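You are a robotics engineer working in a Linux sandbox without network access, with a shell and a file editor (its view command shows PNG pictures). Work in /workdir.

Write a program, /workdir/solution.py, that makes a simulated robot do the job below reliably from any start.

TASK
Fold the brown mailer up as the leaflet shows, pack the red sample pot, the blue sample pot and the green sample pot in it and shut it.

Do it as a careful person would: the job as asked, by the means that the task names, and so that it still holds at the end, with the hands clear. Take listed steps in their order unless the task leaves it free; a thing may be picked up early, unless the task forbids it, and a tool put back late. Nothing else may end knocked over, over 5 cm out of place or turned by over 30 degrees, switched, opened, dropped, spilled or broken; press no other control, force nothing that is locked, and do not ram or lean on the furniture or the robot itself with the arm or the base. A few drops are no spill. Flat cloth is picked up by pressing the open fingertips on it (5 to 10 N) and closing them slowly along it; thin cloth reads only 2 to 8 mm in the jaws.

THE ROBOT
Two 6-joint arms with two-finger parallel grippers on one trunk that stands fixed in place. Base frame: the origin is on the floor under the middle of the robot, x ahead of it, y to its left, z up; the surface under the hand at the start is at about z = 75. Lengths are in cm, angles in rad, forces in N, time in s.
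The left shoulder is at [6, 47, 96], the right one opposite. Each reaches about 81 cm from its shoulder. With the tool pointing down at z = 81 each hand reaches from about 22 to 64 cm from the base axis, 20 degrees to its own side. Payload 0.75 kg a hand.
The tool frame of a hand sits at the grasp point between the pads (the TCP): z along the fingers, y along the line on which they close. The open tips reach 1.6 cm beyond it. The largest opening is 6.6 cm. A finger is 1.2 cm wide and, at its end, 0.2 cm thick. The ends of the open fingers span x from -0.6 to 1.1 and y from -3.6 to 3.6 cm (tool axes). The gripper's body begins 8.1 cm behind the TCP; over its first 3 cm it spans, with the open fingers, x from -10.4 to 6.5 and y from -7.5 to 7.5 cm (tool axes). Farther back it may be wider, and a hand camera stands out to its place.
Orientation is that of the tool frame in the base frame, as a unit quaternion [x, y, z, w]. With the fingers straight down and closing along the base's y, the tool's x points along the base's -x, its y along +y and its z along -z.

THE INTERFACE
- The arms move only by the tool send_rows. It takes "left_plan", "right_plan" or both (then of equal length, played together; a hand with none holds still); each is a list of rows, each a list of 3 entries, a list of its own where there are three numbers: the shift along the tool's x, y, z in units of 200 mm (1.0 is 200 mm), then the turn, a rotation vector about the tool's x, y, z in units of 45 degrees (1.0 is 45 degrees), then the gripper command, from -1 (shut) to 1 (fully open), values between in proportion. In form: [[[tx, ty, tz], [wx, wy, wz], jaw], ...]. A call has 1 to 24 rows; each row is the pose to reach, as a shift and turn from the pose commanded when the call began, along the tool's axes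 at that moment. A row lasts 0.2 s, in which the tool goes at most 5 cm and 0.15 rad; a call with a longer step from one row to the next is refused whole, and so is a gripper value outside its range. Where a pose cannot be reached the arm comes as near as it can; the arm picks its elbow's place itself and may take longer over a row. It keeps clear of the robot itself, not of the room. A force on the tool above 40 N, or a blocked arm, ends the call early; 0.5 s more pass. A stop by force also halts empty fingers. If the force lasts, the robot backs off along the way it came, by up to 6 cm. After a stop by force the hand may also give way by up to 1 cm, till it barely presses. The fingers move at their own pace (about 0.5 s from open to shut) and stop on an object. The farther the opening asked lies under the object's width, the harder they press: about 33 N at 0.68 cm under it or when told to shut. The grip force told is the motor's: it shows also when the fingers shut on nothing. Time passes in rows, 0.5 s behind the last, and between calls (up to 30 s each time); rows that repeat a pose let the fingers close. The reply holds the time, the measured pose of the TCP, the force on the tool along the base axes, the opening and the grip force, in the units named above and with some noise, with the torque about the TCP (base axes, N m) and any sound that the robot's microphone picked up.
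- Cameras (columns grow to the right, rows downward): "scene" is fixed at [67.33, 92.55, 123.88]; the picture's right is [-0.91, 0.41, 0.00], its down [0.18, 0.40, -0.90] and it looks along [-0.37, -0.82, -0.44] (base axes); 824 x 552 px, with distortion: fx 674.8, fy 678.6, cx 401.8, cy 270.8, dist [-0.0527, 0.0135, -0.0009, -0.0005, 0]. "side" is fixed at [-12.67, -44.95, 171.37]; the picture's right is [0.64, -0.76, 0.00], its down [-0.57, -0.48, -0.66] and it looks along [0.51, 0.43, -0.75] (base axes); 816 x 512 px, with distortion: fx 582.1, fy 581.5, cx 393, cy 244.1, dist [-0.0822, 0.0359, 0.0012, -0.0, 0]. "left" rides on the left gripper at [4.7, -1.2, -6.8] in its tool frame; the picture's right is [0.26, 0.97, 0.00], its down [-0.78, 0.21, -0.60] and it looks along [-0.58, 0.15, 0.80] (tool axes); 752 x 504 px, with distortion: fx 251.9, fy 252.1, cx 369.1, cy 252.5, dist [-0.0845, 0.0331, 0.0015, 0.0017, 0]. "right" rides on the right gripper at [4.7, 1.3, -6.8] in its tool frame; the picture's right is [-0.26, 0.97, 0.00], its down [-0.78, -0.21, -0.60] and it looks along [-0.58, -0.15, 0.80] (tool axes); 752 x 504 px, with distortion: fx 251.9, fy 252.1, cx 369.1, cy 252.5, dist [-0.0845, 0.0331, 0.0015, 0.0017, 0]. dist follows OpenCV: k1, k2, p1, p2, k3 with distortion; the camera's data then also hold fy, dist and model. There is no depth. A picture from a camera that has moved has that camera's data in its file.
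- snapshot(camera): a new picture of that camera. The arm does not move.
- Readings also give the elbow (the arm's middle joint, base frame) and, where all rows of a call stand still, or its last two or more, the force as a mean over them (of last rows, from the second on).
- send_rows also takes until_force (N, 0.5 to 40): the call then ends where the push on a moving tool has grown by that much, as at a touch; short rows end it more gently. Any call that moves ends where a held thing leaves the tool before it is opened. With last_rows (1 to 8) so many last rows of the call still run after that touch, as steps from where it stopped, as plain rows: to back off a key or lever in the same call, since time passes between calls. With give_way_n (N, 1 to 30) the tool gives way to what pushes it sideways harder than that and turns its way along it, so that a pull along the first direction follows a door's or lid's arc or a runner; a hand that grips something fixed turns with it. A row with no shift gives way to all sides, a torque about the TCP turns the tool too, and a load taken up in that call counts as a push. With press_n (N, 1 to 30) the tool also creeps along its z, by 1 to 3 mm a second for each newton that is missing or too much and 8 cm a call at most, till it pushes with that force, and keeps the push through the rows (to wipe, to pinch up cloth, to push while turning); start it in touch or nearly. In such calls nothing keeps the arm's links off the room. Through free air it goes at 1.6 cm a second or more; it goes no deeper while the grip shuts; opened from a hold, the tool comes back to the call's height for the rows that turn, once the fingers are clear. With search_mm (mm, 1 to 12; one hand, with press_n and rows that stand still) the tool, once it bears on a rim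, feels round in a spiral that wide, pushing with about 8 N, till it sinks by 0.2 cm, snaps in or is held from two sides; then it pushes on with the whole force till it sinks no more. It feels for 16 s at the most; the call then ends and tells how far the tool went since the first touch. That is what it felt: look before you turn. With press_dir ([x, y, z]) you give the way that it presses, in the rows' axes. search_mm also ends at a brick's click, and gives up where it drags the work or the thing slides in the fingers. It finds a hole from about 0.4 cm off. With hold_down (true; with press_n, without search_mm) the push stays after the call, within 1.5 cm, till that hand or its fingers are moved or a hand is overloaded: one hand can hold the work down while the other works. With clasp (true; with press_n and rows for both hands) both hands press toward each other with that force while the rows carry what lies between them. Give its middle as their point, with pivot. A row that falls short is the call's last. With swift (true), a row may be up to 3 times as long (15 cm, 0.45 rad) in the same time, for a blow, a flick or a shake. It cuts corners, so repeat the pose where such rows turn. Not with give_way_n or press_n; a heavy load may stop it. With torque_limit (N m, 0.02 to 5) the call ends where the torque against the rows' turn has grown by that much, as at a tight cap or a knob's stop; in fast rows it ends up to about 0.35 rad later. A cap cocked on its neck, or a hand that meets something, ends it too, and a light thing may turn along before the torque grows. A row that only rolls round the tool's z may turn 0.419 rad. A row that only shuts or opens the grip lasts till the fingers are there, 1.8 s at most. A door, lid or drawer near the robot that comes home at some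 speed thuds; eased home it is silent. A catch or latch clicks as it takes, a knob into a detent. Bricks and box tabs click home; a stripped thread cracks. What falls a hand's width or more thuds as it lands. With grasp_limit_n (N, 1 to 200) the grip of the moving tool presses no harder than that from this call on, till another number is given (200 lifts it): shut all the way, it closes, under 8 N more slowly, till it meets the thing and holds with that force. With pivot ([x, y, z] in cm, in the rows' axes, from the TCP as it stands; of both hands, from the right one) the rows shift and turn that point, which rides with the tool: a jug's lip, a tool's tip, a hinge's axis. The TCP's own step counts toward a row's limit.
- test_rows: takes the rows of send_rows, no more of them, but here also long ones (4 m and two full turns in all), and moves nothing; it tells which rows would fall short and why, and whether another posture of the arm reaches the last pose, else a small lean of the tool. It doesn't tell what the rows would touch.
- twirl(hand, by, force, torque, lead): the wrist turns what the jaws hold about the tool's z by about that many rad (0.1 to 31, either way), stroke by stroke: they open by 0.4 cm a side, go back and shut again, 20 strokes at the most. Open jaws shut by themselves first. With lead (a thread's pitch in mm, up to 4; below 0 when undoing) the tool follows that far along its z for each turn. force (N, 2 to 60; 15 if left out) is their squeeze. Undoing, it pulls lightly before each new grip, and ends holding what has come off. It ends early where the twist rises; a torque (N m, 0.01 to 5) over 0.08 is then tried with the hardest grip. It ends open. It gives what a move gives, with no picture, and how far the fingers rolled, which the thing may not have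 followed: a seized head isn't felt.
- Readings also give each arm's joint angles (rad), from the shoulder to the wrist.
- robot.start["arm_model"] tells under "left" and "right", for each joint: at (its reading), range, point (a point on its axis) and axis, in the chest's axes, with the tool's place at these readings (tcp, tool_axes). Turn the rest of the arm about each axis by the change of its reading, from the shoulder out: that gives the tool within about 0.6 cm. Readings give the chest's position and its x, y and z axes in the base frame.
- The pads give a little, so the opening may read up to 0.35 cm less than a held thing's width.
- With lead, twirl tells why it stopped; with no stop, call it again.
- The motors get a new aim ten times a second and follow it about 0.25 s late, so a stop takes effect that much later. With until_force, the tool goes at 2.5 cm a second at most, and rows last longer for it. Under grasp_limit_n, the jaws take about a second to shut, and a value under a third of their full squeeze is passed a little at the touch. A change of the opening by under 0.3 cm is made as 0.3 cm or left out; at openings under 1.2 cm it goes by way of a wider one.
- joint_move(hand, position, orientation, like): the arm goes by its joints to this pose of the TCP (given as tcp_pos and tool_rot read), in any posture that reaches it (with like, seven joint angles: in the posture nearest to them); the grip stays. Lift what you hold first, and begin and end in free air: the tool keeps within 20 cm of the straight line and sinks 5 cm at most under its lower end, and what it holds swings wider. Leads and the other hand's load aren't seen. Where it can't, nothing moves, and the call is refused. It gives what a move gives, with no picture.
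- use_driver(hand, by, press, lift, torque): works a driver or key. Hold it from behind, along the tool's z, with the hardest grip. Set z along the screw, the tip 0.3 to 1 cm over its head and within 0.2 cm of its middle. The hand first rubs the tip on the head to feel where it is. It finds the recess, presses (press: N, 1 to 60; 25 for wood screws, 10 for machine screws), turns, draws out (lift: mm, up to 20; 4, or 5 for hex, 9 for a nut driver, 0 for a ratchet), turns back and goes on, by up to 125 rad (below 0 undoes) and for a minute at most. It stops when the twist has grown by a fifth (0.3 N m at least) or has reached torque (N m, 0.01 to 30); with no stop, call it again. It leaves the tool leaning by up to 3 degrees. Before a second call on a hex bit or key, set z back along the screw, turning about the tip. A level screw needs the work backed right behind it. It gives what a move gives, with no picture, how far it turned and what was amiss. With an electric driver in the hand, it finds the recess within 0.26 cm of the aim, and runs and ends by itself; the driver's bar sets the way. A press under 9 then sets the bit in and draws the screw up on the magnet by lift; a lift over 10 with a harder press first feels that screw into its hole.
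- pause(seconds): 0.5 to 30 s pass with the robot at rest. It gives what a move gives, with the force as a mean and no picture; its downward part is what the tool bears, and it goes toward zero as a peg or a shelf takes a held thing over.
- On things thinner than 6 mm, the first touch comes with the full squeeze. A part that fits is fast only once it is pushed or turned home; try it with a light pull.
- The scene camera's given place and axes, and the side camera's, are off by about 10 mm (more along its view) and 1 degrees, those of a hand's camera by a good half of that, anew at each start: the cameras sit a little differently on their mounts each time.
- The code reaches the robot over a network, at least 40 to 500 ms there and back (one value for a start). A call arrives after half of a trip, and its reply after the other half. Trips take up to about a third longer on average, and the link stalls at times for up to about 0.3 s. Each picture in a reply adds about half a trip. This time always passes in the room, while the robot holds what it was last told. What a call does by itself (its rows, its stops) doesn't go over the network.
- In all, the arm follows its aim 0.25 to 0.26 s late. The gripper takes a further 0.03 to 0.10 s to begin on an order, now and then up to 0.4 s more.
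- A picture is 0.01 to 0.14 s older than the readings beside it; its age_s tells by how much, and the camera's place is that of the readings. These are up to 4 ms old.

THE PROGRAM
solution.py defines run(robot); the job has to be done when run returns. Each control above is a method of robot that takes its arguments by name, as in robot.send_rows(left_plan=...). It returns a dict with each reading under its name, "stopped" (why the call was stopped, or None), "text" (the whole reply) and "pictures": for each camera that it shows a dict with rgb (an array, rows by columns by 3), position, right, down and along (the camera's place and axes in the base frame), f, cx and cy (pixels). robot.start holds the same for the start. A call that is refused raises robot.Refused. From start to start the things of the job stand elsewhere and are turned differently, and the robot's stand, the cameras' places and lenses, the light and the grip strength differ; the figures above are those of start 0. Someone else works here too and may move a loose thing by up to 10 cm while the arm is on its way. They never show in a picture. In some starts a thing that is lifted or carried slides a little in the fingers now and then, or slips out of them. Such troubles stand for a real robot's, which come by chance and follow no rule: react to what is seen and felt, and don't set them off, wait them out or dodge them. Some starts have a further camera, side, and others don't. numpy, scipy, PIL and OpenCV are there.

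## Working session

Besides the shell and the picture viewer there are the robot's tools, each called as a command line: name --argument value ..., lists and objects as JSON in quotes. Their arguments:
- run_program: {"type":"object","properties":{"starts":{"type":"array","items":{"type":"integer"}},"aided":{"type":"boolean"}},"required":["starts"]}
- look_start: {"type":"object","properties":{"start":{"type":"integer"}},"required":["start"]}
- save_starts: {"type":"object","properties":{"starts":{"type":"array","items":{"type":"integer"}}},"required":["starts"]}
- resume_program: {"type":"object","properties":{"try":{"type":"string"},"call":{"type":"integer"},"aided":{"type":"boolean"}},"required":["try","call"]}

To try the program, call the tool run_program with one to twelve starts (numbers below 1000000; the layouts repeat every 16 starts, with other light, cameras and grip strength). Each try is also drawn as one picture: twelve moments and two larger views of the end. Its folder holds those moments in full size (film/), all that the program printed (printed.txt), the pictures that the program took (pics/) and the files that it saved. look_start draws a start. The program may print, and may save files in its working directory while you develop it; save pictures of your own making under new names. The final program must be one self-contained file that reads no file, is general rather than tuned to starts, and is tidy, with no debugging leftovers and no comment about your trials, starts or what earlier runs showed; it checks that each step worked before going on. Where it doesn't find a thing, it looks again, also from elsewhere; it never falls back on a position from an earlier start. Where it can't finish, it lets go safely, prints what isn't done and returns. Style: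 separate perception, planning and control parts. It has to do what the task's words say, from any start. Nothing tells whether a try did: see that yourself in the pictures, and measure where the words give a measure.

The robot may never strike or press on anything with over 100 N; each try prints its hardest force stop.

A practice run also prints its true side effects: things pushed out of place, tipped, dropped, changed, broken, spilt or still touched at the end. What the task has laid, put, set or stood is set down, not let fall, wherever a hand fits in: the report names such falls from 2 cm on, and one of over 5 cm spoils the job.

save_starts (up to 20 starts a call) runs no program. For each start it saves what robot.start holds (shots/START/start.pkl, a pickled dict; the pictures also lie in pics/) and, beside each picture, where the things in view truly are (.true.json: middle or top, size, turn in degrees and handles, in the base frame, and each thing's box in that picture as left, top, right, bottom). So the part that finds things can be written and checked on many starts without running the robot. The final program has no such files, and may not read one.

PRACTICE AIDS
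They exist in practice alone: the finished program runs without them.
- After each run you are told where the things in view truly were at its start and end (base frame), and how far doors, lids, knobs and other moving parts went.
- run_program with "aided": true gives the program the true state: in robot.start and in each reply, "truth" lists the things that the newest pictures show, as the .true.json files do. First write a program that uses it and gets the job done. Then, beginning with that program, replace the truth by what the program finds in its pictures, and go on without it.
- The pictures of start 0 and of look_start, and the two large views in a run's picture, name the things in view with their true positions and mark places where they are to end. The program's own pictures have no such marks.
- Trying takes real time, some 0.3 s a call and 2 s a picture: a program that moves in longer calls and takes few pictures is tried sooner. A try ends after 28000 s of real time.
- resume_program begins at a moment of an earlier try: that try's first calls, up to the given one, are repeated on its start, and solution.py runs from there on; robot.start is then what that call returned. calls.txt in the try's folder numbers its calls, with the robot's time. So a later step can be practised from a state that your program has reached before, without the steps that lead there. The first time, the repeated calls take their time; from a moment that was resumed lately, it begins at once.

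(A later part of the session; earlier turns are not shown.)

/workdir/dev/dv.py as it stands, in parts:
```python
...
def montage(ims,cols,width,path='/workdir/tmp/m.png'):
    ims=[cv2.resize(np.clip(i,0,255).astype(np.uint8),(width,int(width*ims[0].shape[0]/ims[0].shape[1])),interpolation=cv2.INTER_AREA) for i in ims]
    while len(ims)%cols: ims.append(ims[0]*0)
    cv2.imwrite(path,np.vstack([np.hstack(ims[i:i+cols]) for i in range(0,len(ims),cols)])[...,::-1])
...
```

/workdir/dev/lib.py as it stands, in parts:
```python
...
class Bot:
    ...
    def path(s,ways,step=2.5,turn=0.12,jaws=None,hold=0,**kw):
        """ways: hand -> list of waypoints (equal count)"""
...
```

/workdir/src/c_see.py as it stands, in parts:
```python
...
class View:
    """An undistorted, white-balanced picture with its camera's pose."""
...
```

```bash
cd /workdir; cat src/c_see.py
```

```text
# ======================================================================================
# Perception
# ======================================================================================

def sample(image, pixels):
    flat = pixels.reshape(-1, 2).astype(np.float32)
    padded = np.zeros((-(-len(flat) // 1024) * 1024 or 1024, 2), np.float32)
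    padded[:len(flat)] = flat
    values = cv2.remap(np.asarray(image, np.float32), padded.reshape(-1, 1024, 2), None, cv2.INTER_LINEAR)
    return values.reshape(len(padded), *image.shape[2:])[:len(flat)].reshape(*pixels.shape[:-1], *image.shape[2:])


class View:
    """An undistorted, white-balanced picture with its camera's pose."""

    def __init__(self, picture):
        self.focal = np.array([picture["f"], picture.get("fy", picture["f"])])
        self.centre = np.array([picture["cx"], picture["cy"]])
        U, _, V = np.linalg.svd(np.c_[picture["right"], picture["down"], picture["along"]])
        self.camera = pose(U @ V, picture["position"])
        K = np.array([[self.focal[0], 0, self.centre[0]], [0, self.focal[1], self.centre[1]], [0, 0, 1]])
        lens = np.array(picture.get("dist", np.zeros(5)), float)
        rgb = cv2.undistort(np.ascontiguousarray(picture["rgb"]), K, lens)
        self.shape = rgb.shape[:2]
        seen = cv2.undistort(np.full(self.shape, 255, np.uint8), K, lens)
        self.valid = cv2.erode(seen, np.ones((3, 3), np.uint8), borderValue=0) > 250
        smooth = cv2.GaussianBlur(rgb.astype(np.float32), (0, 0), 0.8)
        light = smooth.mean(2)
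        tint = smooth / (light[..., None] + 1)
        grey = ((light > np.percentile(light, 40)) & (light < 245) & self.valid
                & (np.abs(tint[..., 0] - tint[..., 2]) < 0.25))
        self.rgb = smooth / np.median(tint[grey], 0)
        red, green, blue = self.rgb.transpose(2, 0, 1)
        self.light = self.rgb.mean(2)
        self.slope = np.stack(np.gradient(np.log(self.light + 10))[::-1], -1)
        self.amber = red - blue
        self.warmth = self.amber / (red + blue + 12)
        hue = (red - green) / np.maximum(self.amber, 1)
        self.card = (self.warmth > 0.085) & (hue > 0.2) & (hue < 0.8) & self.valid
        self.white = 1.25 * np.median(self.light[self.card]) if self.card.sum() > 3000 else np.median(self.light[grey])
        self.bare = (self.warmth < 0.05) & (self.light > 0.45 * self.white) & self.valid

    def hide(self, balls):
        """Where the robot is in the way, the picture tells nothing of what lies behind."""
        pixels = np.stack(np.meshgrid(*(np.arange(2, size, 4) for size in self.shape[::-1])), -1)
        points = self.on_plane(pixels.reshape(-1, 2), TABLE)
        hidden = out_of_sight(self.camera[:3, 3], points, balls) & (apply(inverse(self.camera), points)[:, 2] > 0)
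        hidden = cv2.dilate(hidden.reshape(pixels.shape[:2]).astype(np.uint8), np.ones((3, 3), np.uint8))
        self.bare &= cv2.resize(hidden, self.shape[::-1], interpolation=cv2.INTER_NEAREST) == 0
        return self

    def project(self, points, camera=None):
        local = apply(inverse(self.camera if camera is None else camera), points)
        return local[..., :2] / np.maximum(local[..., 2:], 1e-3) * self.focal + self.centre

    def on_plane(self, pixels, z):
        pixels = np.asarray(pixels, float)
        rays = np.concatenate([(pixels - self.centre) / self.focal, np.ones_like(pixels[..., :1])], -1)
        rays = rays @ self.camera[:3, :3].T
        return self.camera[:3, 3] + rays * (z - self.camera[2, 3]) / rays[..., 2:]

    def pixel_rate(self, points, normals, camera):
        """How fast the pixels move along their normals as the points move."""
        local = apply(inverse(camera), points)
        rate = normals * self.focal / local[:, 2:]
        return np.c_[rate, -(rate * local[:, :2]).sum(1) / local[:, 2]] @ camera[:3, :3].T

    def normals(self, points, tangents, camera):
        """Pixels of points on an edge, the edge's normals there and its length in pixels per cm."""
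        pixels = self.project(points, camera)
        along = (self.project(points + 0.05 * tangents, camera) - pixels) / 0.05
        size = np.linalg.norm(along, axis=1) + 1e-9
        return pixels, along[:, ::-1] * [1, -1] / size[:, None], size


def profiles(pixels, normals, reach):
    """Offsets, and the pixels at these offsets along each normal."""
    offsets = np.arange(-reach - 3, reach + 4.0)
    return offsets, pixels[:, None] + offsets[:, None] * normals[:, None]


def step_position(values, offsets, best):
    """Where exactly each profile rises, round its best index."""
    window = values[np.arange(len(values))[:, None], best[:, None] + np.arange(7)]
    rise = np.maximum(np.diff(window), 0) ** 2
    return offsets[best] + 0.5 + (rise * np.arange(6)).sum(1) / (rise.sum(1) + 1e-9)


def robust_step(jacobian, errors, prior, sigmas, reach):
    """One damped step of a fit that shrugs off wrong edges; also gives the fit's information."""
    step, damping = np.zeros(len(sigmas)), np.diag(1 / sigmas ** 2)
    for i in range(6):
        scale = max(0.6, reach / (3 + 2 * i))
        weights = 1 / (1 + ((errors - jacobian @ step) / scale) ** 2) / scale ** 2 / 6
        information = jacobian.T @ (weights[:, None] * jacobian) + damping
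        step = np.linalg.solve(information, jacobian.T @ (weights * errors) - damping @ prior)
    return step, information


def sigmas_of(cm, degrees):
    return np.r_[np.broadcast_to(cm, 3), np.radians(np.broadcast_to(degrees, 3))]


# ---- the hand cameras on their mounts

def finger_edges(view, mount, width):
    """Points on the fingertips' outline (tip frame), their pixels and outward normals."""
    points, tangents, inside = [], [], []
    for finger in (1, -1):
        near, far = np.array([0.5, finger * width / 2, 0]), np.array([-0.5, finger * width / 2, 0])
        outer = near + [0, finger * 0.15, 0]
        outer_way, far_way = np.array([0.21, finger * 0.411, -1]), np.array([-0.339, finger * 0.088, -1])
        for start, way, shares in ((outer, outer_way, np.linspace(0.2, 3, 12)), (far, far_way, np.linspace(0.2, 3, 12)),
                                   (far, near - far, np.linspace(0.15, 0.85, 8))):
            points += [start + way * share for share in shares]
            tangents += [way] * len(shares)
            inside += [(outer + far + outer_way + far_way) / 2] * len(shares)
    pixels, normals, _ = view.normals(np.array(points), np.array(tangents), mount)
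    outward = np.sign(((pixels - view.project(inside, mount)) * normals).sum(1))
    return np.array(points), pixels, normals * outward[:, None]


def find_mount(view, nominal, width):
    """The camera's pose in the tip frame, from the open fingers in its picture; None if they don't show."""
    points, _, normals = finger_edges(view, nominal, width)
    steps = np.arange(-1.8, 1.81, 0.2)
    shifts = np.stack(np.meshgrid(steps, steps, steps), -1).reshape(-1, 3)
    pixels = view.project(points[None] - shifts[:, None], nominal)
    log_red = np.log(cv2.GaussianBlur(view.rgb[..., 0], (0, 0), 1.5) + 10)
    contrast = np.clip(sample(log_red, pixels + 4 * normals) - sample(log_red, pixels - 4 * normals), -0.5, 0.5)
    mount = shifted(nominal, shifts[np.argmax(contrast.mean(1) - 0.01 * (shifts ** 2).sum(1))])
    for reach in (8, 5, 3, 3):
        points, pixels, normals = finger_edges(view, mount, width)
        offsets, line = profiles(pixels, normals, reach)
        red = sample(view.rgb[..., 0], line)
        rise = (red[:, 4:-2] - red[:, 2:-4]) / (red[:, 4:-2] + red[:, 2:-4] + 10)
        errors, found = step_position(red, offsets, rise.argmax(1)), rise.max(1) > 0.1
        rate = view.pixel_rate(points, normals, mount)
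        jacobian = -np.c_[rate, np.cross(points - mount[:3, 3], rate)]
        step, _ = robust_step(jacobian[found], errors[found], difference(mount, nominal), sigmas_of(0.6, 0.5), reach)
        mount = nudged(mount, step)
    return mount if np.mean(found & (np.abs(errors) < 1)) > 0.6 else None


# ---- the mailer

def in_front(corners, near=0.8):
    """The part of a polygon (camera frame) that lies before the lens."""
    kept = []
    for a, b in zip(corners, np.roll(corners, -1, 0)):
        if a[2] > near:
            kept.append(a)
        if (a[2] > near) != (b[2] > near):
            kept.append(a + (b - a) * (near - a[2]) / (b[2] - a[2]))
    return np.array(kept)


def silhouette(view, mailer, camera):
    mask, to_camera = np.zeros(view.shape, np.uint8), inverse(camera)
    for name, panel in PANELS.items():
        for z in (-CARD / 2, 0, CARD / 2):
            corners = in_front(apply(to_camera @ mailer.frames[name], at_height(panel.corners, z)))
            if len(corners) > 2:
                cv2.fillPoly(mask, [np.round(view.project(corners, np.eye(4)) * 8).astype(np.int32)], 1, 8, 3)
    return cv2.morphologyEx(mask, cv2.MORPH_CLOSE, np.ones((3, 3), np.uint8))


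RIM_OWNERS = np.concatenate([[name] * len(panel.rim) for name, panel in PANELS.items()])
RIM_CARRIERS = {hinge: np.array([carried_by(hinge, name) for name in RIM_OWNERS]) for hinge in PANELS}


def outline(view, mailer, camera):
    """The model's rim points on its silhouette: their indices, places, pixels and outward normals."""
    mask = silhouette(view, mailer, camera).astype(np.float32)
    points = np.vstack([apply(mailer.frames[name], panel.rim) for name, panel in PANELS.items()])
    tangents = np.vstack([panel.along @ mailer.frames[name][:3, :3].T for name, panel in PANELS.items()])
    pixels, normals, size = view.normals(points, tangents, camera)
    ahead, behind = sample(mask, pixels + 2.5 * normals), sample(mask, pixels - 2.5 * normals)
    normals[ahead > behind] *= -1
    twins = pixels.reshape(-1, 2, 2)[:, ::-1].reshape(-1, 2)
    depth = apply(inverse(camera), points)[:, 2]
    keep = ((np.abs(ahead - behind) > 0.9) & (((pixels - twins) * normals).sum(1) >= 0) & (depth > 2)
            & (pixels > 3).all(1) & (pixels < np.array(view.shape[::-1]) - 4).all(1)
            & (size * depth / view.focal[0] > 0.24))
    return np.flatnonzero(keep), points[keep], pixels[keep], normals[keep]


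def card_edges(view, pixels, normals, reach):
    """How far along each normal the brown ends against a bare background, and whether it does."""
    offsets, line = profiles(pixels, normals, reach)
    amber, card, warmth, light, valid = (sample(image, line) for image in
                                         (view.amber, view.card, view.warmth, view.light, view.valid))
    drop = (amber[:, 2:-4] - amber[:, 4:-2]) / np.maximum(amber[:, :-6], 4)
    good = ((card[:, :-6] > 0.5) & (warmth[:, 6:] < 0.5 * warmth[:, :-6]) & (valid[:, 6:] > 0.99)
            & (light[:, 6:] > 0.33 * view.white) & (drop > 0.2))
    best = np.argmax(np.where(good, np.minimum(drop, 0.6) - 0.25 * np.abs(offsets[3:-3]) / reach, -9), 1)
    return step_position(-amber, offsets, best), good.any(1)


STANDING = sigmas_of([5, 5, 0.02], [0.1, 0.1, 15])
HELD = sigmas_of([1, 1, 0.5], 3)
FIXED = sigmas_of(0.001, 0.001)
KNOWN_CAMERA, LOOSE_CAMERA = sigmas_of(0.08, 0.3), sigmas_of(3, 10)
Fit = namedtuple("Fit", "mailer cameras match edges spread")


def fit_mailer(views, guess, hinges=None, freedom=STANDING, camera_slack=KNOWN_CAMERA,
               reaches=(25, 20, 12, 8, 5, 3, 3)):
    """Fits the model's outline to the pictures; hinges maps the free creases to how unsure they are."""
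    hinges = hinges or {}
    mailer, cameras, own = guess, [view.camera for view in views], 6 + len(hinges)
    sigmas = np.r_[freedom, list(hinges.values()), np.tile(camera_slack, len(views))]
    for reach in reaches:
        jacobians, errors, hits = [], [], 0
        for i, (view, camera) in enumerate(zip(views, cameras)):
            index, points, pixels, normals = outline(view, mailer, camera)
            error, found = card_edges(view, pixels, normals, reach)
            rate = view.pixel_rate(points, normals, camera)
            J = np.zeros((len(points), len(sigmas)))
            J[:, :6] = np.c_[rate, np.cross(points - mailer.place[:3, 3], rate)]
            for k, name in enumerate(hinges):
                frame, panel = mailer.frames[name], PANELS[name]
                swing = np.cross(frame[:3, :3] @ panel.axis, points - apply(frame, panel.hinge))
                J[:, 6 + k] = np.radians((rate * swing).sum(1)) * RIM_CARRIERS[name][index]
            J[:, own + 6 * i:own + 6 * i + 6] = -np.c_[rate, np.cross(points - camera[:3, 3], rate)]
            jacobians.append(J[found])
            errors.append(error[found])
            hits += np.sum(found & (np.abs(error) < 1.5))
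        prior = np.r_[difference(mailer.place, guess.place), [mailer.angles[n] - guess.angles[n] for n in hinges],
                      np.ravel([difference(camera, view.camera) for camera, view in zip(cameras, views)])]
        step, information = robust_step(np.vstack(jacobians), np.concatenate(errors), prior, sigmas, reach)
        mailer = Mailer(nudged(mailer.place, step[:6]),
                        mailer.angles | {name: np.clip(mailer.angles[name] + step[6 + k], *crease_range(name))
                                         for k, name in enumerate(hinges)})
        cameras = [nudged(camera, change) for camera, change in zip(cameras, step[own:].reshape(-1, 6))]
    spread = np.sqrt(np.diag(np.linalg.inv(information)))
    match = min(agreement(view, mailer, camera) for view, camera in zip(views, cameras))
    return Fit(mailer, cameras, match, hits, dict(zip(hinges, spread[6:])) | {"place": spread[:3].max()})


def agreement(view, mailer, camera):
    """The share of the model's silhouette, and of the card close round it, on which the picture agrees."""
    mask = silhouette(view, mailer, camera)
    outside = cv2.distanceTransform(1 - mask, cv2.DIST_L2, 3)
    core = cv2.erode(mask, np.ones((5, 5), np.uint8))
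    label = in_front(apply(inverse(camera) @ mailer.frames["lid"], at_height(LABEL, 0)))
    if len(label) > 2 and apply(inverse(mailer.frames["lid"]), camera[:3, 3])[2] < 0:
        cv2.fillPoly(core, [np.round(view.project(label, np.eye(4))).astype(np.int32)], 0)
    core = core > 0
    right = np.sum(core & view.card)
    return right / (right + np.sum(core & view.bare) + np.sum(view.card & (outside > 2.5) & (outside < 15)) + 1)


def free_edges():
    """For each panel: points on its cut edges, the edges' directions, and points a little inside of them."""
    outlines, edges = [np.float32(panel.corners) for panel in PANELS.values()], {}
    for name, panel in PANELS.items():
        points, along = panel.rim[::2] * [1, 1, 0], panel.along[::2]
        inward = np.cross(along, UP)
        inward *= np.sign(((panel.fill.mean(0) - points) * inward).sum(1, keepdims=True))
        free = [all(cv2.pointPolygonTest(outline, tuple(p[:2]), False) < 0 for outline in outlines)
                for p in points - 0.1 * inward]
        edges[name] = np.array([points, along, points + 0.4 * inward])[:, free]
    return edges


FREE_EDGES = free_edges()


def covered(mailer, eye, points):
    """Which points the mailer's own panels hide from the eye."""
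    hidden = np.zeros(len(points), bool)
    for name, panel in PANELS.items():
        local = apply(inverse(mailer.frames[name]), np.vstack([points, eye]))
        start, rays = local[:-1], local[-1] - local[:-1]
        behind = (start[:, 2] * local[-1, 2] < 0) & (np.abs(start[:, 2]) > 0.1)
        hits = start[behind, None, :2] - (start[behind, 2] / rays[behind, 2])[:, None, None] * rays[behind, None, :2]
        sides, to_hits = np.roll(panel.corners, -1, 0) - panel.corners, hits - panel.corners
        turns = sides[:, 0] * to_hits[..., 1] - sides[:, 1] * to_hits[..., 0]
        hidden[behind] |= (turns > 0).all(1) | (turns < 0).all(1)
    return hidden


def edge_support(view, mailer, camera, names):
    """How much of the named panels' cut edges (cm) the picture shows, less what it should show and doesn't."""
    points, along, inside = (np.vstack(parts) for parts in zip(*(
        (apply(T, edges[0]), edges[1] @ T[:3, :3].T, apply(T, edges[2]))
        for T, edges in ((mailer.frames[name], FREE_EDGES[name]) for name in names))))
    pixels, normals, size = view.normals(points, along, camera)
    line = pixels[:, None] + np.arange(-2, 3.0)[:, None] * normals[:, None]
    contrast = np.abs((sample(view.slope, line) * normals[:, None]).sum(2)) @ [0.4, 0.8, 1, 0.8, 0.4]
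    card, bare = (sample(image, view.project(inside, camera)) for image in (view.card, view.bare))
    length = 0.5 * size * apply(inverse(camera), points)[:, 2] / view.focal[0]
    support = np.clip(length, 0, 0.5) * (card * (np.minimum(contrast / 0.16, 1) - 0.5) - 0.5 * bare)
    return support[~covered(mailer, camera[:3, 3], points)].sum()


def search_mailer(view, guess, span, turn, step):
    """Slides and turns the model over the table till it covers the most brown."""
    evidence = cv2.GaussianBlur(view.card.astype(np.float32) - view.bare, (0, 0), 2)
    points = guess.points(rims=False)[::3] - guess.place[:3, 3]
    steps = np.arange(-span, span + 0.01, step)
    centres = guess.place[:3, 3] + at_height(np.stack(np.meshgrid(steps, steps), -1).reshape(-1, 2), 0)
    best = (-np.inf, None)
    for angle in np.arange(-turn, turn + 0.01, 4 * step):
        R = rot_z(np.radians(angle))
        scores = sample(evidence, view.project(centres[:, None] + points @ R.T)).mean(1)
        if scores.max() > best[0]:
            best = (scores.max(), pose(R @ guess.place[:3, :3], centres[scores.argmax()]))
    return guess.placed(best[1])


def best_shown(view, mailer, camera, shapes, names):
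    """The mailer in that one of the shapes in which the named panels show best; in doubt it stays as it is."""
    if sample(view.valid, view.project(mailer.points(names), camera)).mean() < 0.6:
        return mailer

    def merit(shape):
        change = max((abs(angle - mailer.angles[name]) for name, angle in shape.items()), default=0)
        return edge_support(view, mailer.folded(shape), camera, names) - min(0.1 * change, 1.0 + 0.01 * change)
    return mailer.folded(max([{}, *shapes], key=merit))


def scan_creases(view, mailer, camera, hinges):
    """Tries all angles of these creases in turn, which also finds panels that stand in front of other card."""
    for name in filter(hinges.__contains__, PANELS):
        side, angles = -1 if name.startswith("right") else 1, np.arange(*crease_range(name), 2.0)
        if name.endswith("outer"):
            shapes, names = [strip_shape(side, a, a + np.diff(mailer.strip(side))[0]) for a in angles], [name]
        elif name.endswith("inner"):
            outer = mailer.strip(side)[0]
            shapes, names = [strip_shape(side, outer, outer + bend) for bend in range(0, 181, 3)], [name]
        else:
            shapes, names = [{name: a} for a in angles], [part for part in PANELS if carried_by(name, part)]
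        if not name.endswith("top"):
            mailer = best_shown(view, mailer, camera, shapes, names)
    return mailer


def recognise(view, guesses, hinges, freedom):
    """The best fit from any of the guesses; where none is good, it is sought farther off and with looser creases."""
    def refined(guess, hinges):
        fit = fit_mailer([view], guess, hinges, freedom)
        unsure = [name for name, doubt in hinges.items() if doubt > 10 or name not in END_NAMES.values()]
        scanned = scan_creases(view, fit.mailer, fit.cameras[0], unsure)
        again = fit_mailer([view], scanned, dict.fromkeys(hinges, 2), freedom, reaches=(8, 5, 3, 3))
        return again if again.match > fit.match - 0.005 else fit

    def best(fits):
        return max(fits, key=lambda fit: fit.match + 0.0005 * edge_support(view, fit.mailer, fit.cameras[0], PANELS)
                   + 0.002 * (fit is fits[0]))
    fit = best([refined(guess, hinges) for guess in guesses])
    if fit.match < 0.97:
        moved = [search_mailer(view, guess, span=14, turn=40, step=1.25) for guess in guesses]
        fit = best([fit, *(refined(guess, hinges) for guess in moved)])
    if fit.match < 0.97:
        loose = {name: 8 for name in PANELS if name in ("front", "lid", "tuck") or name.endswith(("ear", "wing"))}
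        fit = best([fit, refined(fit.mailer, loose | hinges)])
    return fit


def locate_camera(view, blank):
    """The pose of a hand's camera in the flat blank's frame, or None where the blank doesn't show well."""
    for span in (0, 5, 12):
        seen = search_mailer(view, blank, span, turn=2 * span, step=1.25)
        fit = fit_mailer([view], seen, freedom=FIXED, camera_slack=LOOSE_CAMERA,
                         reaches=(40, 40, 30, 20, 12, 8, 5, 3, 3, 3))
        if fit.match > 0.96 and fit.edges > 100:
            return inverse(seen.place) @ fit.cameras[0]
    return None


def fit_offsets(arms, shots, guess):
    """The joints' zero offsets and the blank's place, from (hand, joint readings, tip pose on the blank).

    Also gives how badly each shot fits: about 1 for a good one."""
    def misfits(x):
        place, rows = on_table(*x[12:]), []
        for name, readings, tip in shots:
            i = 6 * HANDS.index(name)
            change = difference(arms[name].forward(readings + x[i:i + 6]) @ inverse(tip), place)
            rows.append(change / sigmas_of(0.1, 0.4))
        return np.array(rows)
    x = least_squares(lambda x: np.r_[misfits(x).ravel(), x[:12] / 0.05],
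                      np.r_[np.zeros(12), guess[:2, 3], heading_of(guess)], loss="soft_l1").x
    return dict(zip(HANDS, x[:12].reshape(2, 6))), on_table(*x[12:]), np.sqrt((misfits(x) ** 2).mean(1))


# ---- the pots, their board and the water cooler

def top_view(view, centre, z, half, step):
    """The picture as it would look from straight above on the plane at z, and the place of each pixel."""
    steps = np.arange(-half, half + step / 2, step)
    grid = np.stack([*np.meshgrid(centre[0] + steps, centre[1] + steps), np.full((len(steps),) * 2, z)], -1)
    return sample(view.rgb * view.valid[..., None], view.project(grid)), grid


def colourfulness(rgb, colour):
    channel = ("red", "green", "blue").index(colour)
    others = np.delete(rgb, channel, -1)
    rival = others.max(-1) if colour != "red" else others[..., 0] + 2 * np.maximum(others[..., 0] - others[..., 1], 0)
    return (rgb[..., channel] - rival) / (rgb[..., channel] + 25)


def find_pot(view, colour, near, z, half=22):
    """The middle of the lid, at height z, that has a white label in a ring of this colour; or None."""
    step = 0.1
    rgb, grid = top_view(view, near, z, half, step)
    tint = np.minimum(cv2.GaussianBlur(colourfulness(rgb, colour), (0, 0), 1), 0.3)
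    ring = [np.roll(tint, np.round(np.multiply(cos_sin(a), 1.62 / step)).astype(int), (0, 1)) for a in range(0, 360, 24)]
    paleness = cv2.GaussianBlur(rgb.min(2) / (rgb.max(2) + 15), (0, 0), 0.5 / step)
    score = np.sort(ring, 0)[2:8].mean(0) * (paleness > 0.65) * (cv2.GaussianBlur(rgb.min(2), (0, 0), 5) > 0.4 * view.white)
    if score.max() < 0.08:
        return None
    centre = grid.reshape(-1, 3)[score.argmax()]
    ways = at_height(np.transpose(cos_sin(np.arange(0, 360, 10))), 0)
    radii = np.arange(0.7, 1.9, 0.03)
    for _ in range(3):
        white = sample(view.rgb.min(2), view.project(centre + radii[None, :, None] * ways[:, None]))
        edge = radii[4:-4][np.argmax(white[:, :-8] - white[:, 8:], 1)]
        circle = least_squares(lambda x: edge - x[2] - ways[:, :2] @ x[:2], [0, 0, 1.3], loss="cauchy", f_scale=0.06).x
        centre = centre + [*circle[:2], 0]
    return centre if 1.0 < circle[2] < 1.7 else None


def find_board(view, pots):
    """The corners of the blue board under the pots, or None."""
    step = 0.25
    rgb, grid = top_view(view, np.mean(pots, 0), TABLE + BOARD, 24, step)
    blue = cv2.morphologyEx((colourfulness(rgb, "blue") > 0.11).astype(np.uint8), cv2.MORPH_OPEN, np.ones((3, 3)))
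    count, labels = cv2.connectedComponents(cv2.morphologyEx(blue, cv2.MORPH_CLOSE, np.ones((9, 9))))
    close = np.min([np.linalg.norm(grid[..., :2] - pot[:2], axis=2) for pot in pots], 0) < 4.5
    votes = np.bincount(labels[close], minlength=count)[1:]
    if not votes.any():
        return None
    centre, size, angle = cv2.minAreaRect(grid[labels == 1 + votes.argmax()][:, :2].astype(np.float32))
    return cv2.boxPoints((centre, np.add(size, 1.0), angle)) if 7 < min(size) < 14 and 19 < max(size) < 30 else None


def find_cooler(view):
    """The frame of a water cooler near by, midway between its red and blue taps with x into it; or None."""
    rgb, grid = top_view(view, (55, 48), TAPS_HEIGHT, 25, 0.25)
    taps = []
    for colour in ("red", "blue"):
        tint = cv2.GaussianBlur(np.float32(colourfulness(rgb, colour) > 0.15), (0, 0), 6)
        if tint.max() < 0.25:
            return None
        taps.append(grid.reshape(-1, 3)[tint.argmax()])
    across = taps[0] - taps[1]
    return pose(rot_z(np.arctan2(-across[0], across[1])), np.mean(taps, 0)) if 8 < np.linalg.norm(across) < 12 else None
```

View /workdir/runs/073_start53/o002.jpg

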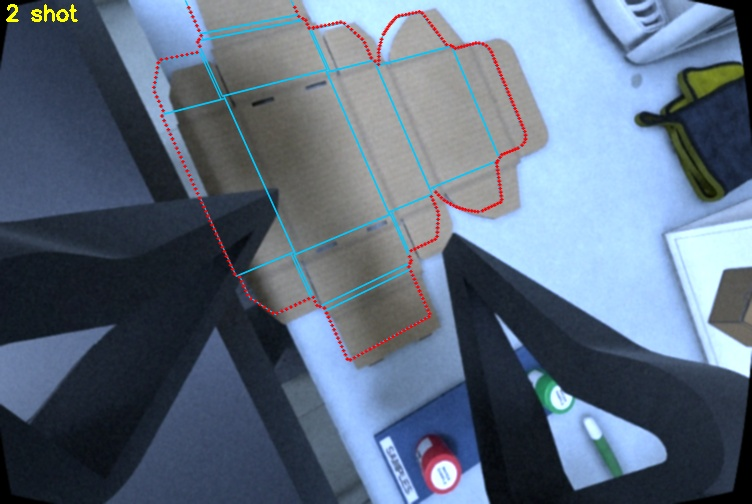

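```bash
cd /workdir; ls runs/073_start53/pics | head -12; cat dev/dv.py; head -c 600 runs/073_start53/pics/00*_right.json
```

```text
000_left.json
000_left.png
000_right.json
000_right.png
000_scene.json
000_scene.png
000_side.json
000_side.png
004_scene.json
004_scene.png
005_left.json
005_left.png
"""development helpers"""
import sys,pickle,json,glob,time,os
sys.path.insert(0,'/workdir/dev')
from job import *
np.set_printoptions(precision=2,suppress=True,linewidth=170)
def start(i): return pickle.load(open(f'/workdir/shots/{i}/start.pkl','rb'))
def truth(i):
    T={}
    for f in glob.glob(f'/workdir/shots/{i}/pics/*.true.json'):
        for t in json.load(open(f))['things']: T[t['name']]=t
    return T
def true_place(t): return on_table(*t['centre'][:2],t['yaw']+90)
def xyh(M): return np.array([M[0,3],M[1,3],heading_of(M)])
def montage(ims,cols,width,path='/workdir/tmp/m.png'):
    ims=[cv2.resize(np.clip(i,0,255).astype(np.uint8),(width,int(width*ims[0].shape[0]/ims[0].shape[1])),interpolation=cv2.INTER_AREA) for i in ims]
    while len(ims)%cols: ims.append(ims[0]*0)
    cv2.imwrite(path,np.vstack([np.hstack(ims[i:i+cols]) for i in range(0,len(ims),cols)])[...,::-1])
def draw(v,m,cam=None,wire=True):
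    cam=v.camera if cam is None else cam
    im=np.ascontiguousarray(np.clip(v.rgb*min(2.5,150/v.white),0,255).astype(np.uint8))
    if wire:
        for n,p in PANELS.items():
            c=in_front(apply(inverse(cam)@m.frames[n],at_height(p.corners,0)))
            if len(c)>2: cv2.polylines(im,[np.round(v.project(c,np.eye(4))*8).astype(np.int32)],True,(0,200,255),1,cv2.LINE_AA,3)
    _,W,p,n=outline(v,m,cam); e,ok=card_edges(v,p,n,3)
    for q,o in zip(p,ok): cv2.circle(im,tuple((q*8).astype(int)),9,(0,255,0) if o else (255,0,0),-1,cv2.LINE_AA,3)
    return im
def near(ways,angles,lim=0.8,rmin=0.0):
    """closest panel per gripper part"""
    m=Mailer(np.eye(4),angles); trees={n:cKDTree(m.points([n])) for n in PANELS}; out=[]
    for i,w in enumerate(ways):
        b=gripper_balls(w.pose,w.width); k=np.arange(len(b)); parts={'f+':(GRIPPER[:,4]>0)&(b[:,3]>rmin),'f-':(GRIPPER[:,4]<0)&(b[:,3]>rmin),'rail':(k>=FINGER_BALLS)&(k<FINGER_BALLS+14),'cam':(k>=FINGER_BALLS+14)&(k<FINGER_BALLS+18),'dum':(k>=FINGER_BALLS+18)&(k<FINGER_BALLS+23),'wr':k>=FINGER_BALLS+23}
        s=[f'{p}/{n}:{g:.1f}' for p,sel in parts.items() for n,t in trees.items() if (g:=(t.query(b[sel,:3])[0]-b[sel,3]).min()-0.15)<lim]
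        if s: print(i,*s)
def why(room,hand,ways,others=None):
    """components of a path's margin, for each posture"""
    for q in hand.arm.postures(ways[0].pose):
        c=np.full(5,99.); q0=q; msg=''
        for i,way in enumerate([ways[0],*subdivide(ways[0],ways[1:],5.0,0.3)]):
            f=hand.posture(way.pose,q)
            if f is None or np.abs(f-q).max()>0.9: msg=f'breaks at {i}: {q} -> {hand.arm.postures(way.pose)}'; break
            q=f; b=hand.arm.balls(q,way.width)
            c=np.minimum(c,[15*hand.within_limits(q),7*abs(q[4])-0.5,room.fixed_gap(b,False),room.FAR-(b[:,0]+b[:,3]).max(),99 if others is None else room.ball_gap(b,others)])
        print('  ',hand.name,q0.round(1),'lim/sing/fixed/far/other',c.round(1),msg[:150])
==> runs/073_start53/pics/000_right.json <==
{"position": [23.53, -5.48, 111.9], "right": [0.2562, 0.9665, -0.0105], "down": [0.7786, -0.2, 0.5949], "along": [0.5729, -0.1606, -0.8038], "f": 251.9, "cx": 369.1, "cy": 252.5, "fy": 252.1, "dist": [-0.0845, 0.0331, 0.0015, 0.0017, 0], "model": "radial", "age_s": 0.039}
==> runs/073_start53/pics/007_right.json <==
{"position": [23.54, -5.46, 111.94], "right": [0.2562, 0.9665, -0.009], "down": [0.7784, -0.2008, 0.5948], "along": [0.5732, -0.1593, -0.8038], "f": 251.9, "cx": 369.1, "cy": 252.5, "fy": 252.1, "dist": [-0.0845, 0.0331, 0.0015, 0.0017, 0], "model": "radial", "age_s": 0.042}
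```

```bash
cd /workdir; cat > tmp/w1.py <<'E'
import sys; sys.path.insert(0,'dev')
from dv import *
import glob
fs=sorted(glob.glob('runs/073_start53/pics/*_right.png'))[:6]
ims=[]
for f in fs:
    im=cv2.imread(f)[...,::-1].astype(np.float32); ims.append(im)
    sm=cv2.GaussianBlur(im,(0,0),0.8); l=sm.mean(2); t=sm/(l[...,None]+1); d=t[...,0]-t[...,2]
    sel=(l>np.percentile(l,40))&(l<245)
    print(f[-16:],np.histogram(d[sel],np.arange(-0.6,0.61,0.05))[0]*100//sel.sum())
montage(ims,3,400)
# casts over all runs
out=[]
for d in sorted(glob.glob('runs/07[3]_*')+glob.glob('runs/068_*')+glob.glob('shots/*')):
    r=[]
    for c in ('left','right','scene'):
        f=glob.glob(d+f'/pics/000_{c}.png')
        if not f: continue
        im=cv2.imread(f[0])[...,::-1].astype(np.float32); sm=cv2.GaussianBlur(im,(0,0),1.5); l=sm.mean(2); t=sm/(l[...,None]+1)
        sel=(l>np.percentile(l,85))&(sm.max(2)<250)
        r.append(np.median((t[...,0]-t[...,2])[sel]) if sel.any() else np.nan)
    print(d[-8:],np.array(r),end=' | ')
E
python3 tmp/w1.py
```

```text
cs/000_right.png [ 0  0  0  0  0  0  3 14 26 20  8  0  0  0  0  0  0 11  9  0  0  0  0  0]
cs/007_right.png [ 0  0  0  0  0  0  2 15 27 19  8  0  0  0  0  0  0 12  8  0  0  0  0  0]
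cs/012_right.png [ 0  0  0  0  0  0  0 10 28 21  3  0  0  0  0  0  0 16 18  0  0  0  0  0]
cs/017_right.png [ 0  0  0  0  0  0  0  2 35 28  1  1  1  0  0  0  0 13 13  0  0  0  0  0]
cs/024_right.png [ 0  0  0  0  0  0  0 14 35  7  6  2  0  0  0  0  0 15 11  1  0  0  0  0]
cs/028_right.png [ 0  0  0  0  0  0  0  6 33 19  6  2  0  0  0  0  0 17 12  0  0  0  0  0]
_start32 [-0.13 -0.12 -0.13] | _start33 [-0.22 -0.1  -0.14] | _start34 [-0.14 -0.1  -0.13] | _start36 [-0.05 -0.06 -0.07] | _start37 [-0.13 -0.08 -0.05] | _start38 [-0.02 -0.09 -0.02] | _start39 [-0.15 -0.14 -0.29] | _start40 [-0.05 -0.01 -0.03] | _start42 [-0.14 -0.08 -0.13] | _start43 [-0.13 -0.03 -0.11] | _start45 [-0.12 -0.02 -0.03] | _start46 [-0.04 -0.04 -0.06] | _start48 [-0.01  0.   -0.08] | _start49 [0.03 0.   0.14] | _start50 [ 0.    0.04 -0.05] | _start51 [-0.17 -0.17 -0.17] | _start53 [-0.28 -0.14 -0.23] | _start54 [ 0. -0.  0.] | _start55 [-0.09 -0.12 -0.07] | _start56 [-0.18 -0.16 -0.13] | _start58 [-0.14 -0.05 -0.13] | _start59 [-0.15 -0.1  -0.09] | _start61 [-0.09 -0.07 -0.08] | _start62 [-0.08 -0.03 -0.06] | shots/0 [-0.09  0.   -0.04] | shots/1 [-0.02 -0.05 -0.01] | shots/10 [-0.01 -0.07 -0.03] | shots/11 [-0.03  0.02 -0.13] | shots/12 [-0.09 -0.05 -0.07] | shots/13 [-0.06  0.17  0.09] | shots/14 [-0.01 -0.   -0.04] | shots/15 [-0.09 -0.09 -0.1 ] | shots/2 [-0.12 -0.03 -0.05] | shots/3 [-0.13 -0.1  -0.11] | shots/4 [-0.1  -0.18 -0.13] | shots/5 [-0.06  0.01 -0.08] | shots/6 [-0.12 -0.   -0.09] | shots/7 [-0.12 -0.03 -0.1 ] | shots/8 [-0.09 -0.12 -0.04] | shots/9 [-0.07 -0.   -0.03] | 
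```

View /workdir/tmp/m.png

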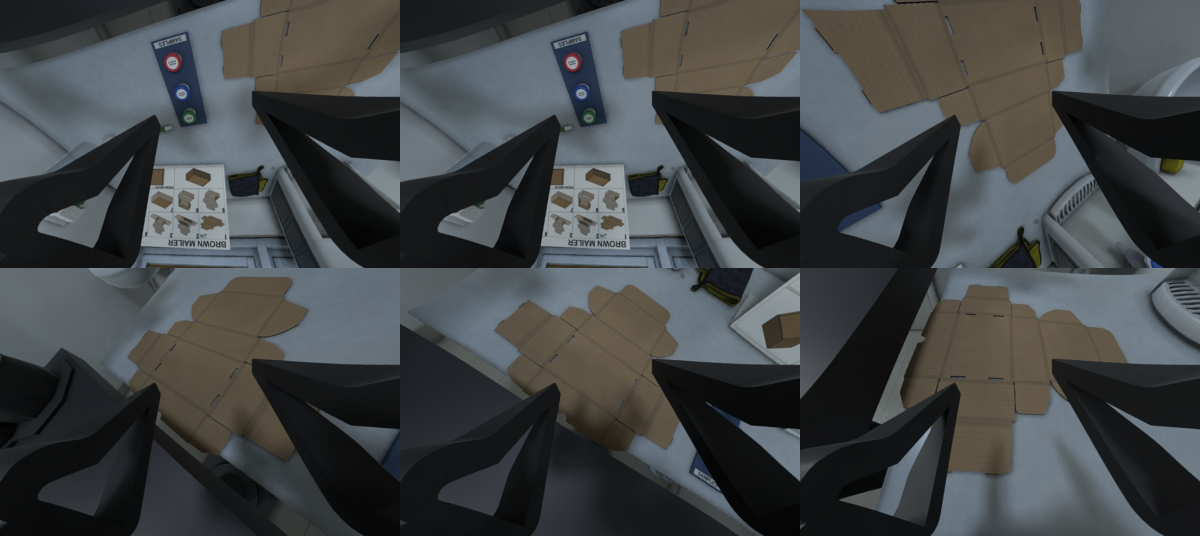

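```bash
cd /workdir; cat > tmp/w2.py <<'E'
import sys; sys.path.insert(0,'dev')
from dv import *
import glob
def load(f):
    p=json.load(open(f[:-3]+'json')); p['rgb']=cv2.imread(f)[...,::-1]; return p
ims=[]
for f in sorted(glob.glob('runs/073_start53/pics/0[0-4]*_*t.png'))[:12]:
    p=load(f); v=View(p); r,g,b=v.rgb.transpose(2,0,1); hue=(r-g)/np.maximum(v.amber,1); w=v.warmth>0.085
    print(f[-14:],'card',v.card.mean().round(2),'warm',w.mean().round(2),'hue',np.percentile(hue[w],[10,50,90]) if w.any() else 0,'warmth',np.percentile(v.warmth,[10,50,90,97]),v.white)
    ims.append(np.hstack([v.rgb*1.3,v.card[...,None]*np.ones(3)*255]))
montage(ims,2,700)
E
python3 tmp/w2.py; grep -v "poor shot" runs/073_start53/log.txt | cut -c1-200; sed -n 1,30p runs/073_start53/calls.txt
```

```text
s/000_left.png card 0.12 warm 0.13 hue [0.43 0.47 0.5 ] warmth [-0.08 -0.05  0.17  0.19] 90.425446
/000_right.png card 0.15 warm 0.15 hue [0.49 0.5  0.51] warmth [-0.03  0.01  0.21  0.23] 106.32974
s/005_left.png card 0.12 warm 0.13 hue [0.43 0.47 0.5 ] warmth [-0.08 -0.05  0.17  0.19] 89.73754
/007_right.png card 0.15 warm 0.15 hue [0.49 0.5  0.51] warmth [-0.02  0.01  0.21  0.22] 105.669556
/012_right.png card 0.29 warm 0.3 hue [0.48 0.49 0.51] warmth [-0.01  0.02  0.22  0.23] 99.9683
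/017_right.png card 0.2 warm 0.2 hue [0.48 0.5  0.51] warmth [-0.02  0.01  0.21  0.22] 97.413086
/024_right.png card 0.21 warm 0.22 hue [0.48 0.5  0.51] warmth [-0.01  0.01  0.23  0.24] 104.31885
/028_right.png card 0.23 warm 0.23 hue [0.48 0.49 0.51] warmth [-0.01  0.02  0.22  0.22] 104.4719
/032_right.png card 0.25 warm 0.25 hue [0.48 0.49 0.5 ] warmth [-0.02  0.01  0.21  0.22] 117.55665
s/037_left.png card 0.0 warm 0.01 hue [-0.67 -0.3   1.49] warmth [-0.23 -0.2   0.01  0.04] 80.429054
s/043_left.png card 0.0 warm 0.0 hue [-0.79 -0.36 -0.17] warmth [-0.23 -0.2   0.    0.01] 79.72586
s/048_left.png card 0.0 warm 0.0 hue [-0.35 -0.17 -0.13] warmth [-0.22 -0.19  0.01  0.04] 84.244385
== tmax done: call 1 t=1 cpu=0
== fixing done: call 2 t=3 cpu=0
== watching done: call 3 t=4 cpu=0
  [4] fit#1 m=1.00 e=279 [31.8 20.3 -2.2]  | TRUE [30.9, 19.9, 75.1] -2.0 tilt0 
Trouble: the left camera does not see the blank well.
  !! [62] t=107 calibrate>shoot_blank
   TRUE [30.9, 19.9, 75.1] -2.0 tilt0 
  [66] fit#30 m=1.00 e=236 [31.8 20.3 -2.2]  | TRUE [30.9, 19.9, 75.1] -2.0 tilt0 
Trouble: the left camera does not see the blank well.
  !! [122] t=213 calibrate>shoot_blank
   TRUE [30.9, 19.9, 75.1] -2.0 tilt0 
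  [126] fit#59 m=1.00 e=237 [31.8 20.3 -2.2]  | TRUE [30.9, 19.9, 75.1] -2.0 tilt0 
Trouble: the left camera does not see the blank well.
  !! [182] t=319 calibrate>shoot_blank
   TRUE [30.9, 19.9, 75.1] -2.0 tilt0 
FAILED <function steps.<locals>.stage.<locals>.f at 0x7fdc6b9b22a0> Trouble('gave up') []
   TRUE [30.9, 19.9, 75.1] -2.0 tilt0 
1 1.4 s pause
2 2.8 s pause
3 4.2 s pause
4 4.6 s snapshot
5 6.3 s snapshot
6 8.8 s joint_move
7 9.3 s snapshot
8 11.4 s joint_move
9 13.9 s joint_move
10 15.4 s pause
11 15.8 s snapshot
12 18.6 s joint_move
13 21.1 s joint_move
14 22.5 s pause
15 22.9 s snapshot
16 25.8 s joint_move
17 28.6 s joint_move
18 31.3 s joint_move
19 32.7 s pause
20 33.1 s snapshot
21 36.7 s joint_move
22 38.1 s pause
23 38.6 s snapshot
24 41.6 s joint_move
25 43.1 s pause
26 43.5 s snapshot
27 46.4 s joint_move
28 49.1 s joint_move
29 50.5 s pause
30 51.0 s snapshot
```

```bash
cd /workdir; cat > tmp/w3.py <<'E'
import sys; sys.path.insert(0,'dev')
from dv import *
import glob
for d in sorted(glob.glob('runs/073_*')+glob.glob('runs/068_*')):
    s=d[-2:]
    for c in ('left','right','scene'):
        fs=sorted(glob.glob(d+f'/pics/*_{c}.png')); fs=fs[::max(1,len(fs)//6)]; R=[]
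        for f in fs:
            im=cv2.imread(f)[::2,::2,::-1].astype(np.float32); sm=cv2.GaussianBlur(im,(0,0),1); l=sm.mean(2); t=sm/(l[...,None]+1); w=t[...,0]-t[...,2]
            dark=np.median(w[l<np.percentile(l,20)])
            top=np.median(w[(l>np.percentile(l,90))&(sm.max(2)<253)]) if ((l>np.percentile(l,90))&(sm.max(2)<253)).any() else np.nan
            sel=(l>np.percentile(l,40))&(l<245)
            old=np.median(w[sel&(np.abs(w)<0.25)])
            R.append((dark,top,old))
        R=np.array(R); s+=f' | {c[0]} dark {R[:,0].min():.2f} {R[:,0].max():.2f} top {np.nanmin(R[:,1]):.2f} {np.nanmax(R[:,1]):.2f} old {R[:,2].min():.2f} {R[:,2].max():.2f}' if c!='scene' else f' | s {R[0].round(2)}'
    print(s)
E
python3 tmp/w3.py
```

```text
32 | l dark -0.11 -0.09 top -0.15 -0.10 old -0.14 -0.11 | r dark -0.15 -0.09 top -0.14 -0.10 old -0.14 -0.10 | s [-0.16 -0.12 -0.13]
33 | l dark -0.30 -0.25 top -0.25 -0.21 old -0.21 -0.15 | r dark -0.09 -0.06 top -0.12 -0.07 old -0.12 -0.08 | s [-0.14 -0.13 -0.13]
34 | l dark -0.10 -0.06 top -0.15 -0.08 old -0.13 -0.10 | r dark -0.13 -0.08 top -0.15 -0.09 old -0.14 -0.10 | s [-0.15 -0.13 -0.14]
36 | l dark -0.05 0.01 top -0.10 -0.03 old -0.08 -0.04 | r dark -0.08 -0.04 top -0.12 -0.02 old -0.12 -0.05 | s [-0.12 -0.07 -0.08]
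37 | l dark -0.11 -0.09 top -0.14 -0.08 old -0.13 -0.11 | r dark -0.10 -0.08 top -0.12 -0.07 old -0.12 -0.08 | s [-0.05 -0.04 -0.06]
38 | l dark -0.02 0.04 top -0.08 -0.02 old -0.08 -0.05 | r dark -0.06 -0.04 top -0.11 -0.02 old -0.10 -0.05 | s [ 0.03 -0.01 -0.03]
39 | l dark -0.16 -0.14 top -0.15 -0.10 old -0.16 -0.13 | r dark -0.20 -0.15 top -0.19 -0.13 old -0.18 -0.15 | s [-0.39 -0.29  0.13]
40 | l dark -0.01 0.02 top -0.04 0.06 old -0.07 -0.01 | r dark -0.10 0.03 top -0.13 0.00 old -0.12 -0.06 | s [-0.18 -0.02 -0.11]
42 | l dark -0.14 -0.12 top -0.15 -0.11 old -0.14 -0.12 | r dark -0.08 -0.05 top -0.11 -0.07 old -0.11 -0.08 | s [-0.13 -0.12 -0.12]
43 | l dark -0.08 -0.04 top -0.14 -0.02 old -0.13 -0.06 | r dark -0.17 -0.10 top -0.16 0.02 old -0.17 -0.11 | s [-0.05 -0.01 -0.08]
45 | l dark -0.10 -0.08 top -0.15 -0.08 old -0.14 -0.11 | r dark -0.09 -0.05 top -0.13 -0.01 old -0.12 -0.09 | s [-0.   -0.02 -0.05]
46 | l dark -0.11 -0.08 top -0.08 -0.00 old -0.11 -0.09 | r dark -0.10 -0.02 top -0.11 -0.03 old -0.12 -0.09 | s [-0.08 -0.04 -0.09]
48 | l dark -0.02 0.00 top -0.01 -0.00 old -0.05 -0.03 | r dark -0.03 0.11 top -0.02 0.01 old -0.05 -0.01 | s [-0.11 -0.07 -0.09]
49 | l dark 0.08 0.19 top 0.03 0.17 old 0.02 0.06 | r dark -0.07 0.03 top -0.10 0.02 old -0.09 -0.04 | s [0.05 0.17 0.03]
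50 | l dark 0.02 0.07 top -0.00 0.02 old -0.04 0.00 | r dark 0.07 0.17 top -0.02 0.06 old -0.01 0.05 | s [-0.07 -0.05 -0.06]
51 | l dark -0.20 -0.17 top -0.20 -0.13 old -0.19 -0.15 | r dark -0.24 -0.16 top -0.22 -0.14 old -0.21 -0.16 | s [-0.23 -0.16 -0.19]
53 | l dark -0.35 -0.32 top -0.31 -0.27 old -0.18 0.15 | r dark -0.15 -0.13 top -0.19 -0.13 old -0.16 -0.15 | s [-0.23 -0.2  -0.19]
54 | l dark -0.02 0.01 top 0.00 0.04 old -0.08 -0.04 | r dark -0.07 0.10 top -0.10 0.01 old -0.11 -0.02 | s [-0.07  0.01 -0.05]
55 | l dark -0.10 -0.07 top -0.11 -0.09 old -0.11 -0.08 | r dark -0.17 -0.04 top -0.15 -0.09 old -0.15 -0.12 | s [-0.07 -0.06 -0.08]
56 | l dark -0.18 -0.15 top -0.19 -0.14 old -0.18 -0.16 | r dark -0.19 -0.01 top -0.20 -0.12 old -0.19 -0.15 | s [-0.12 -0.12 -0.12]
58 | l dark -0.13 -0.09 top -0.16 -0.08 old -0.16 -0.09 | r dark -0.10 -0.05 top -0.12 -0.03 old -0.11 -0.06 | s [-0.1  -0.12 -0.11]
59 | l dark -0.16 -0.14 top -0.17 0.25 old -0.17 -0.14 | r dark -0.13 -0.02 top -0.14 -0.06 old -0.14 -0.11 | s [-0.11 -0.09 -0.1 ]
61 | l dark -0.08 -0.04 top -0.11 -0.08 old -0.10 -0.08 | r dark -0.10 -0.05 top -0.11 -0.04 old -0.11 -0.09 | s [-0.07 -0.08 -0.07]
62 | l dark -0.08 -0.04 top -0.10 0.01 old -0.11 -0.08 | r dark -0.04 0.05 top -0.08 0.02 old -0.07 -0.02 | s [-0.07 -0.02 -0.07]
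```

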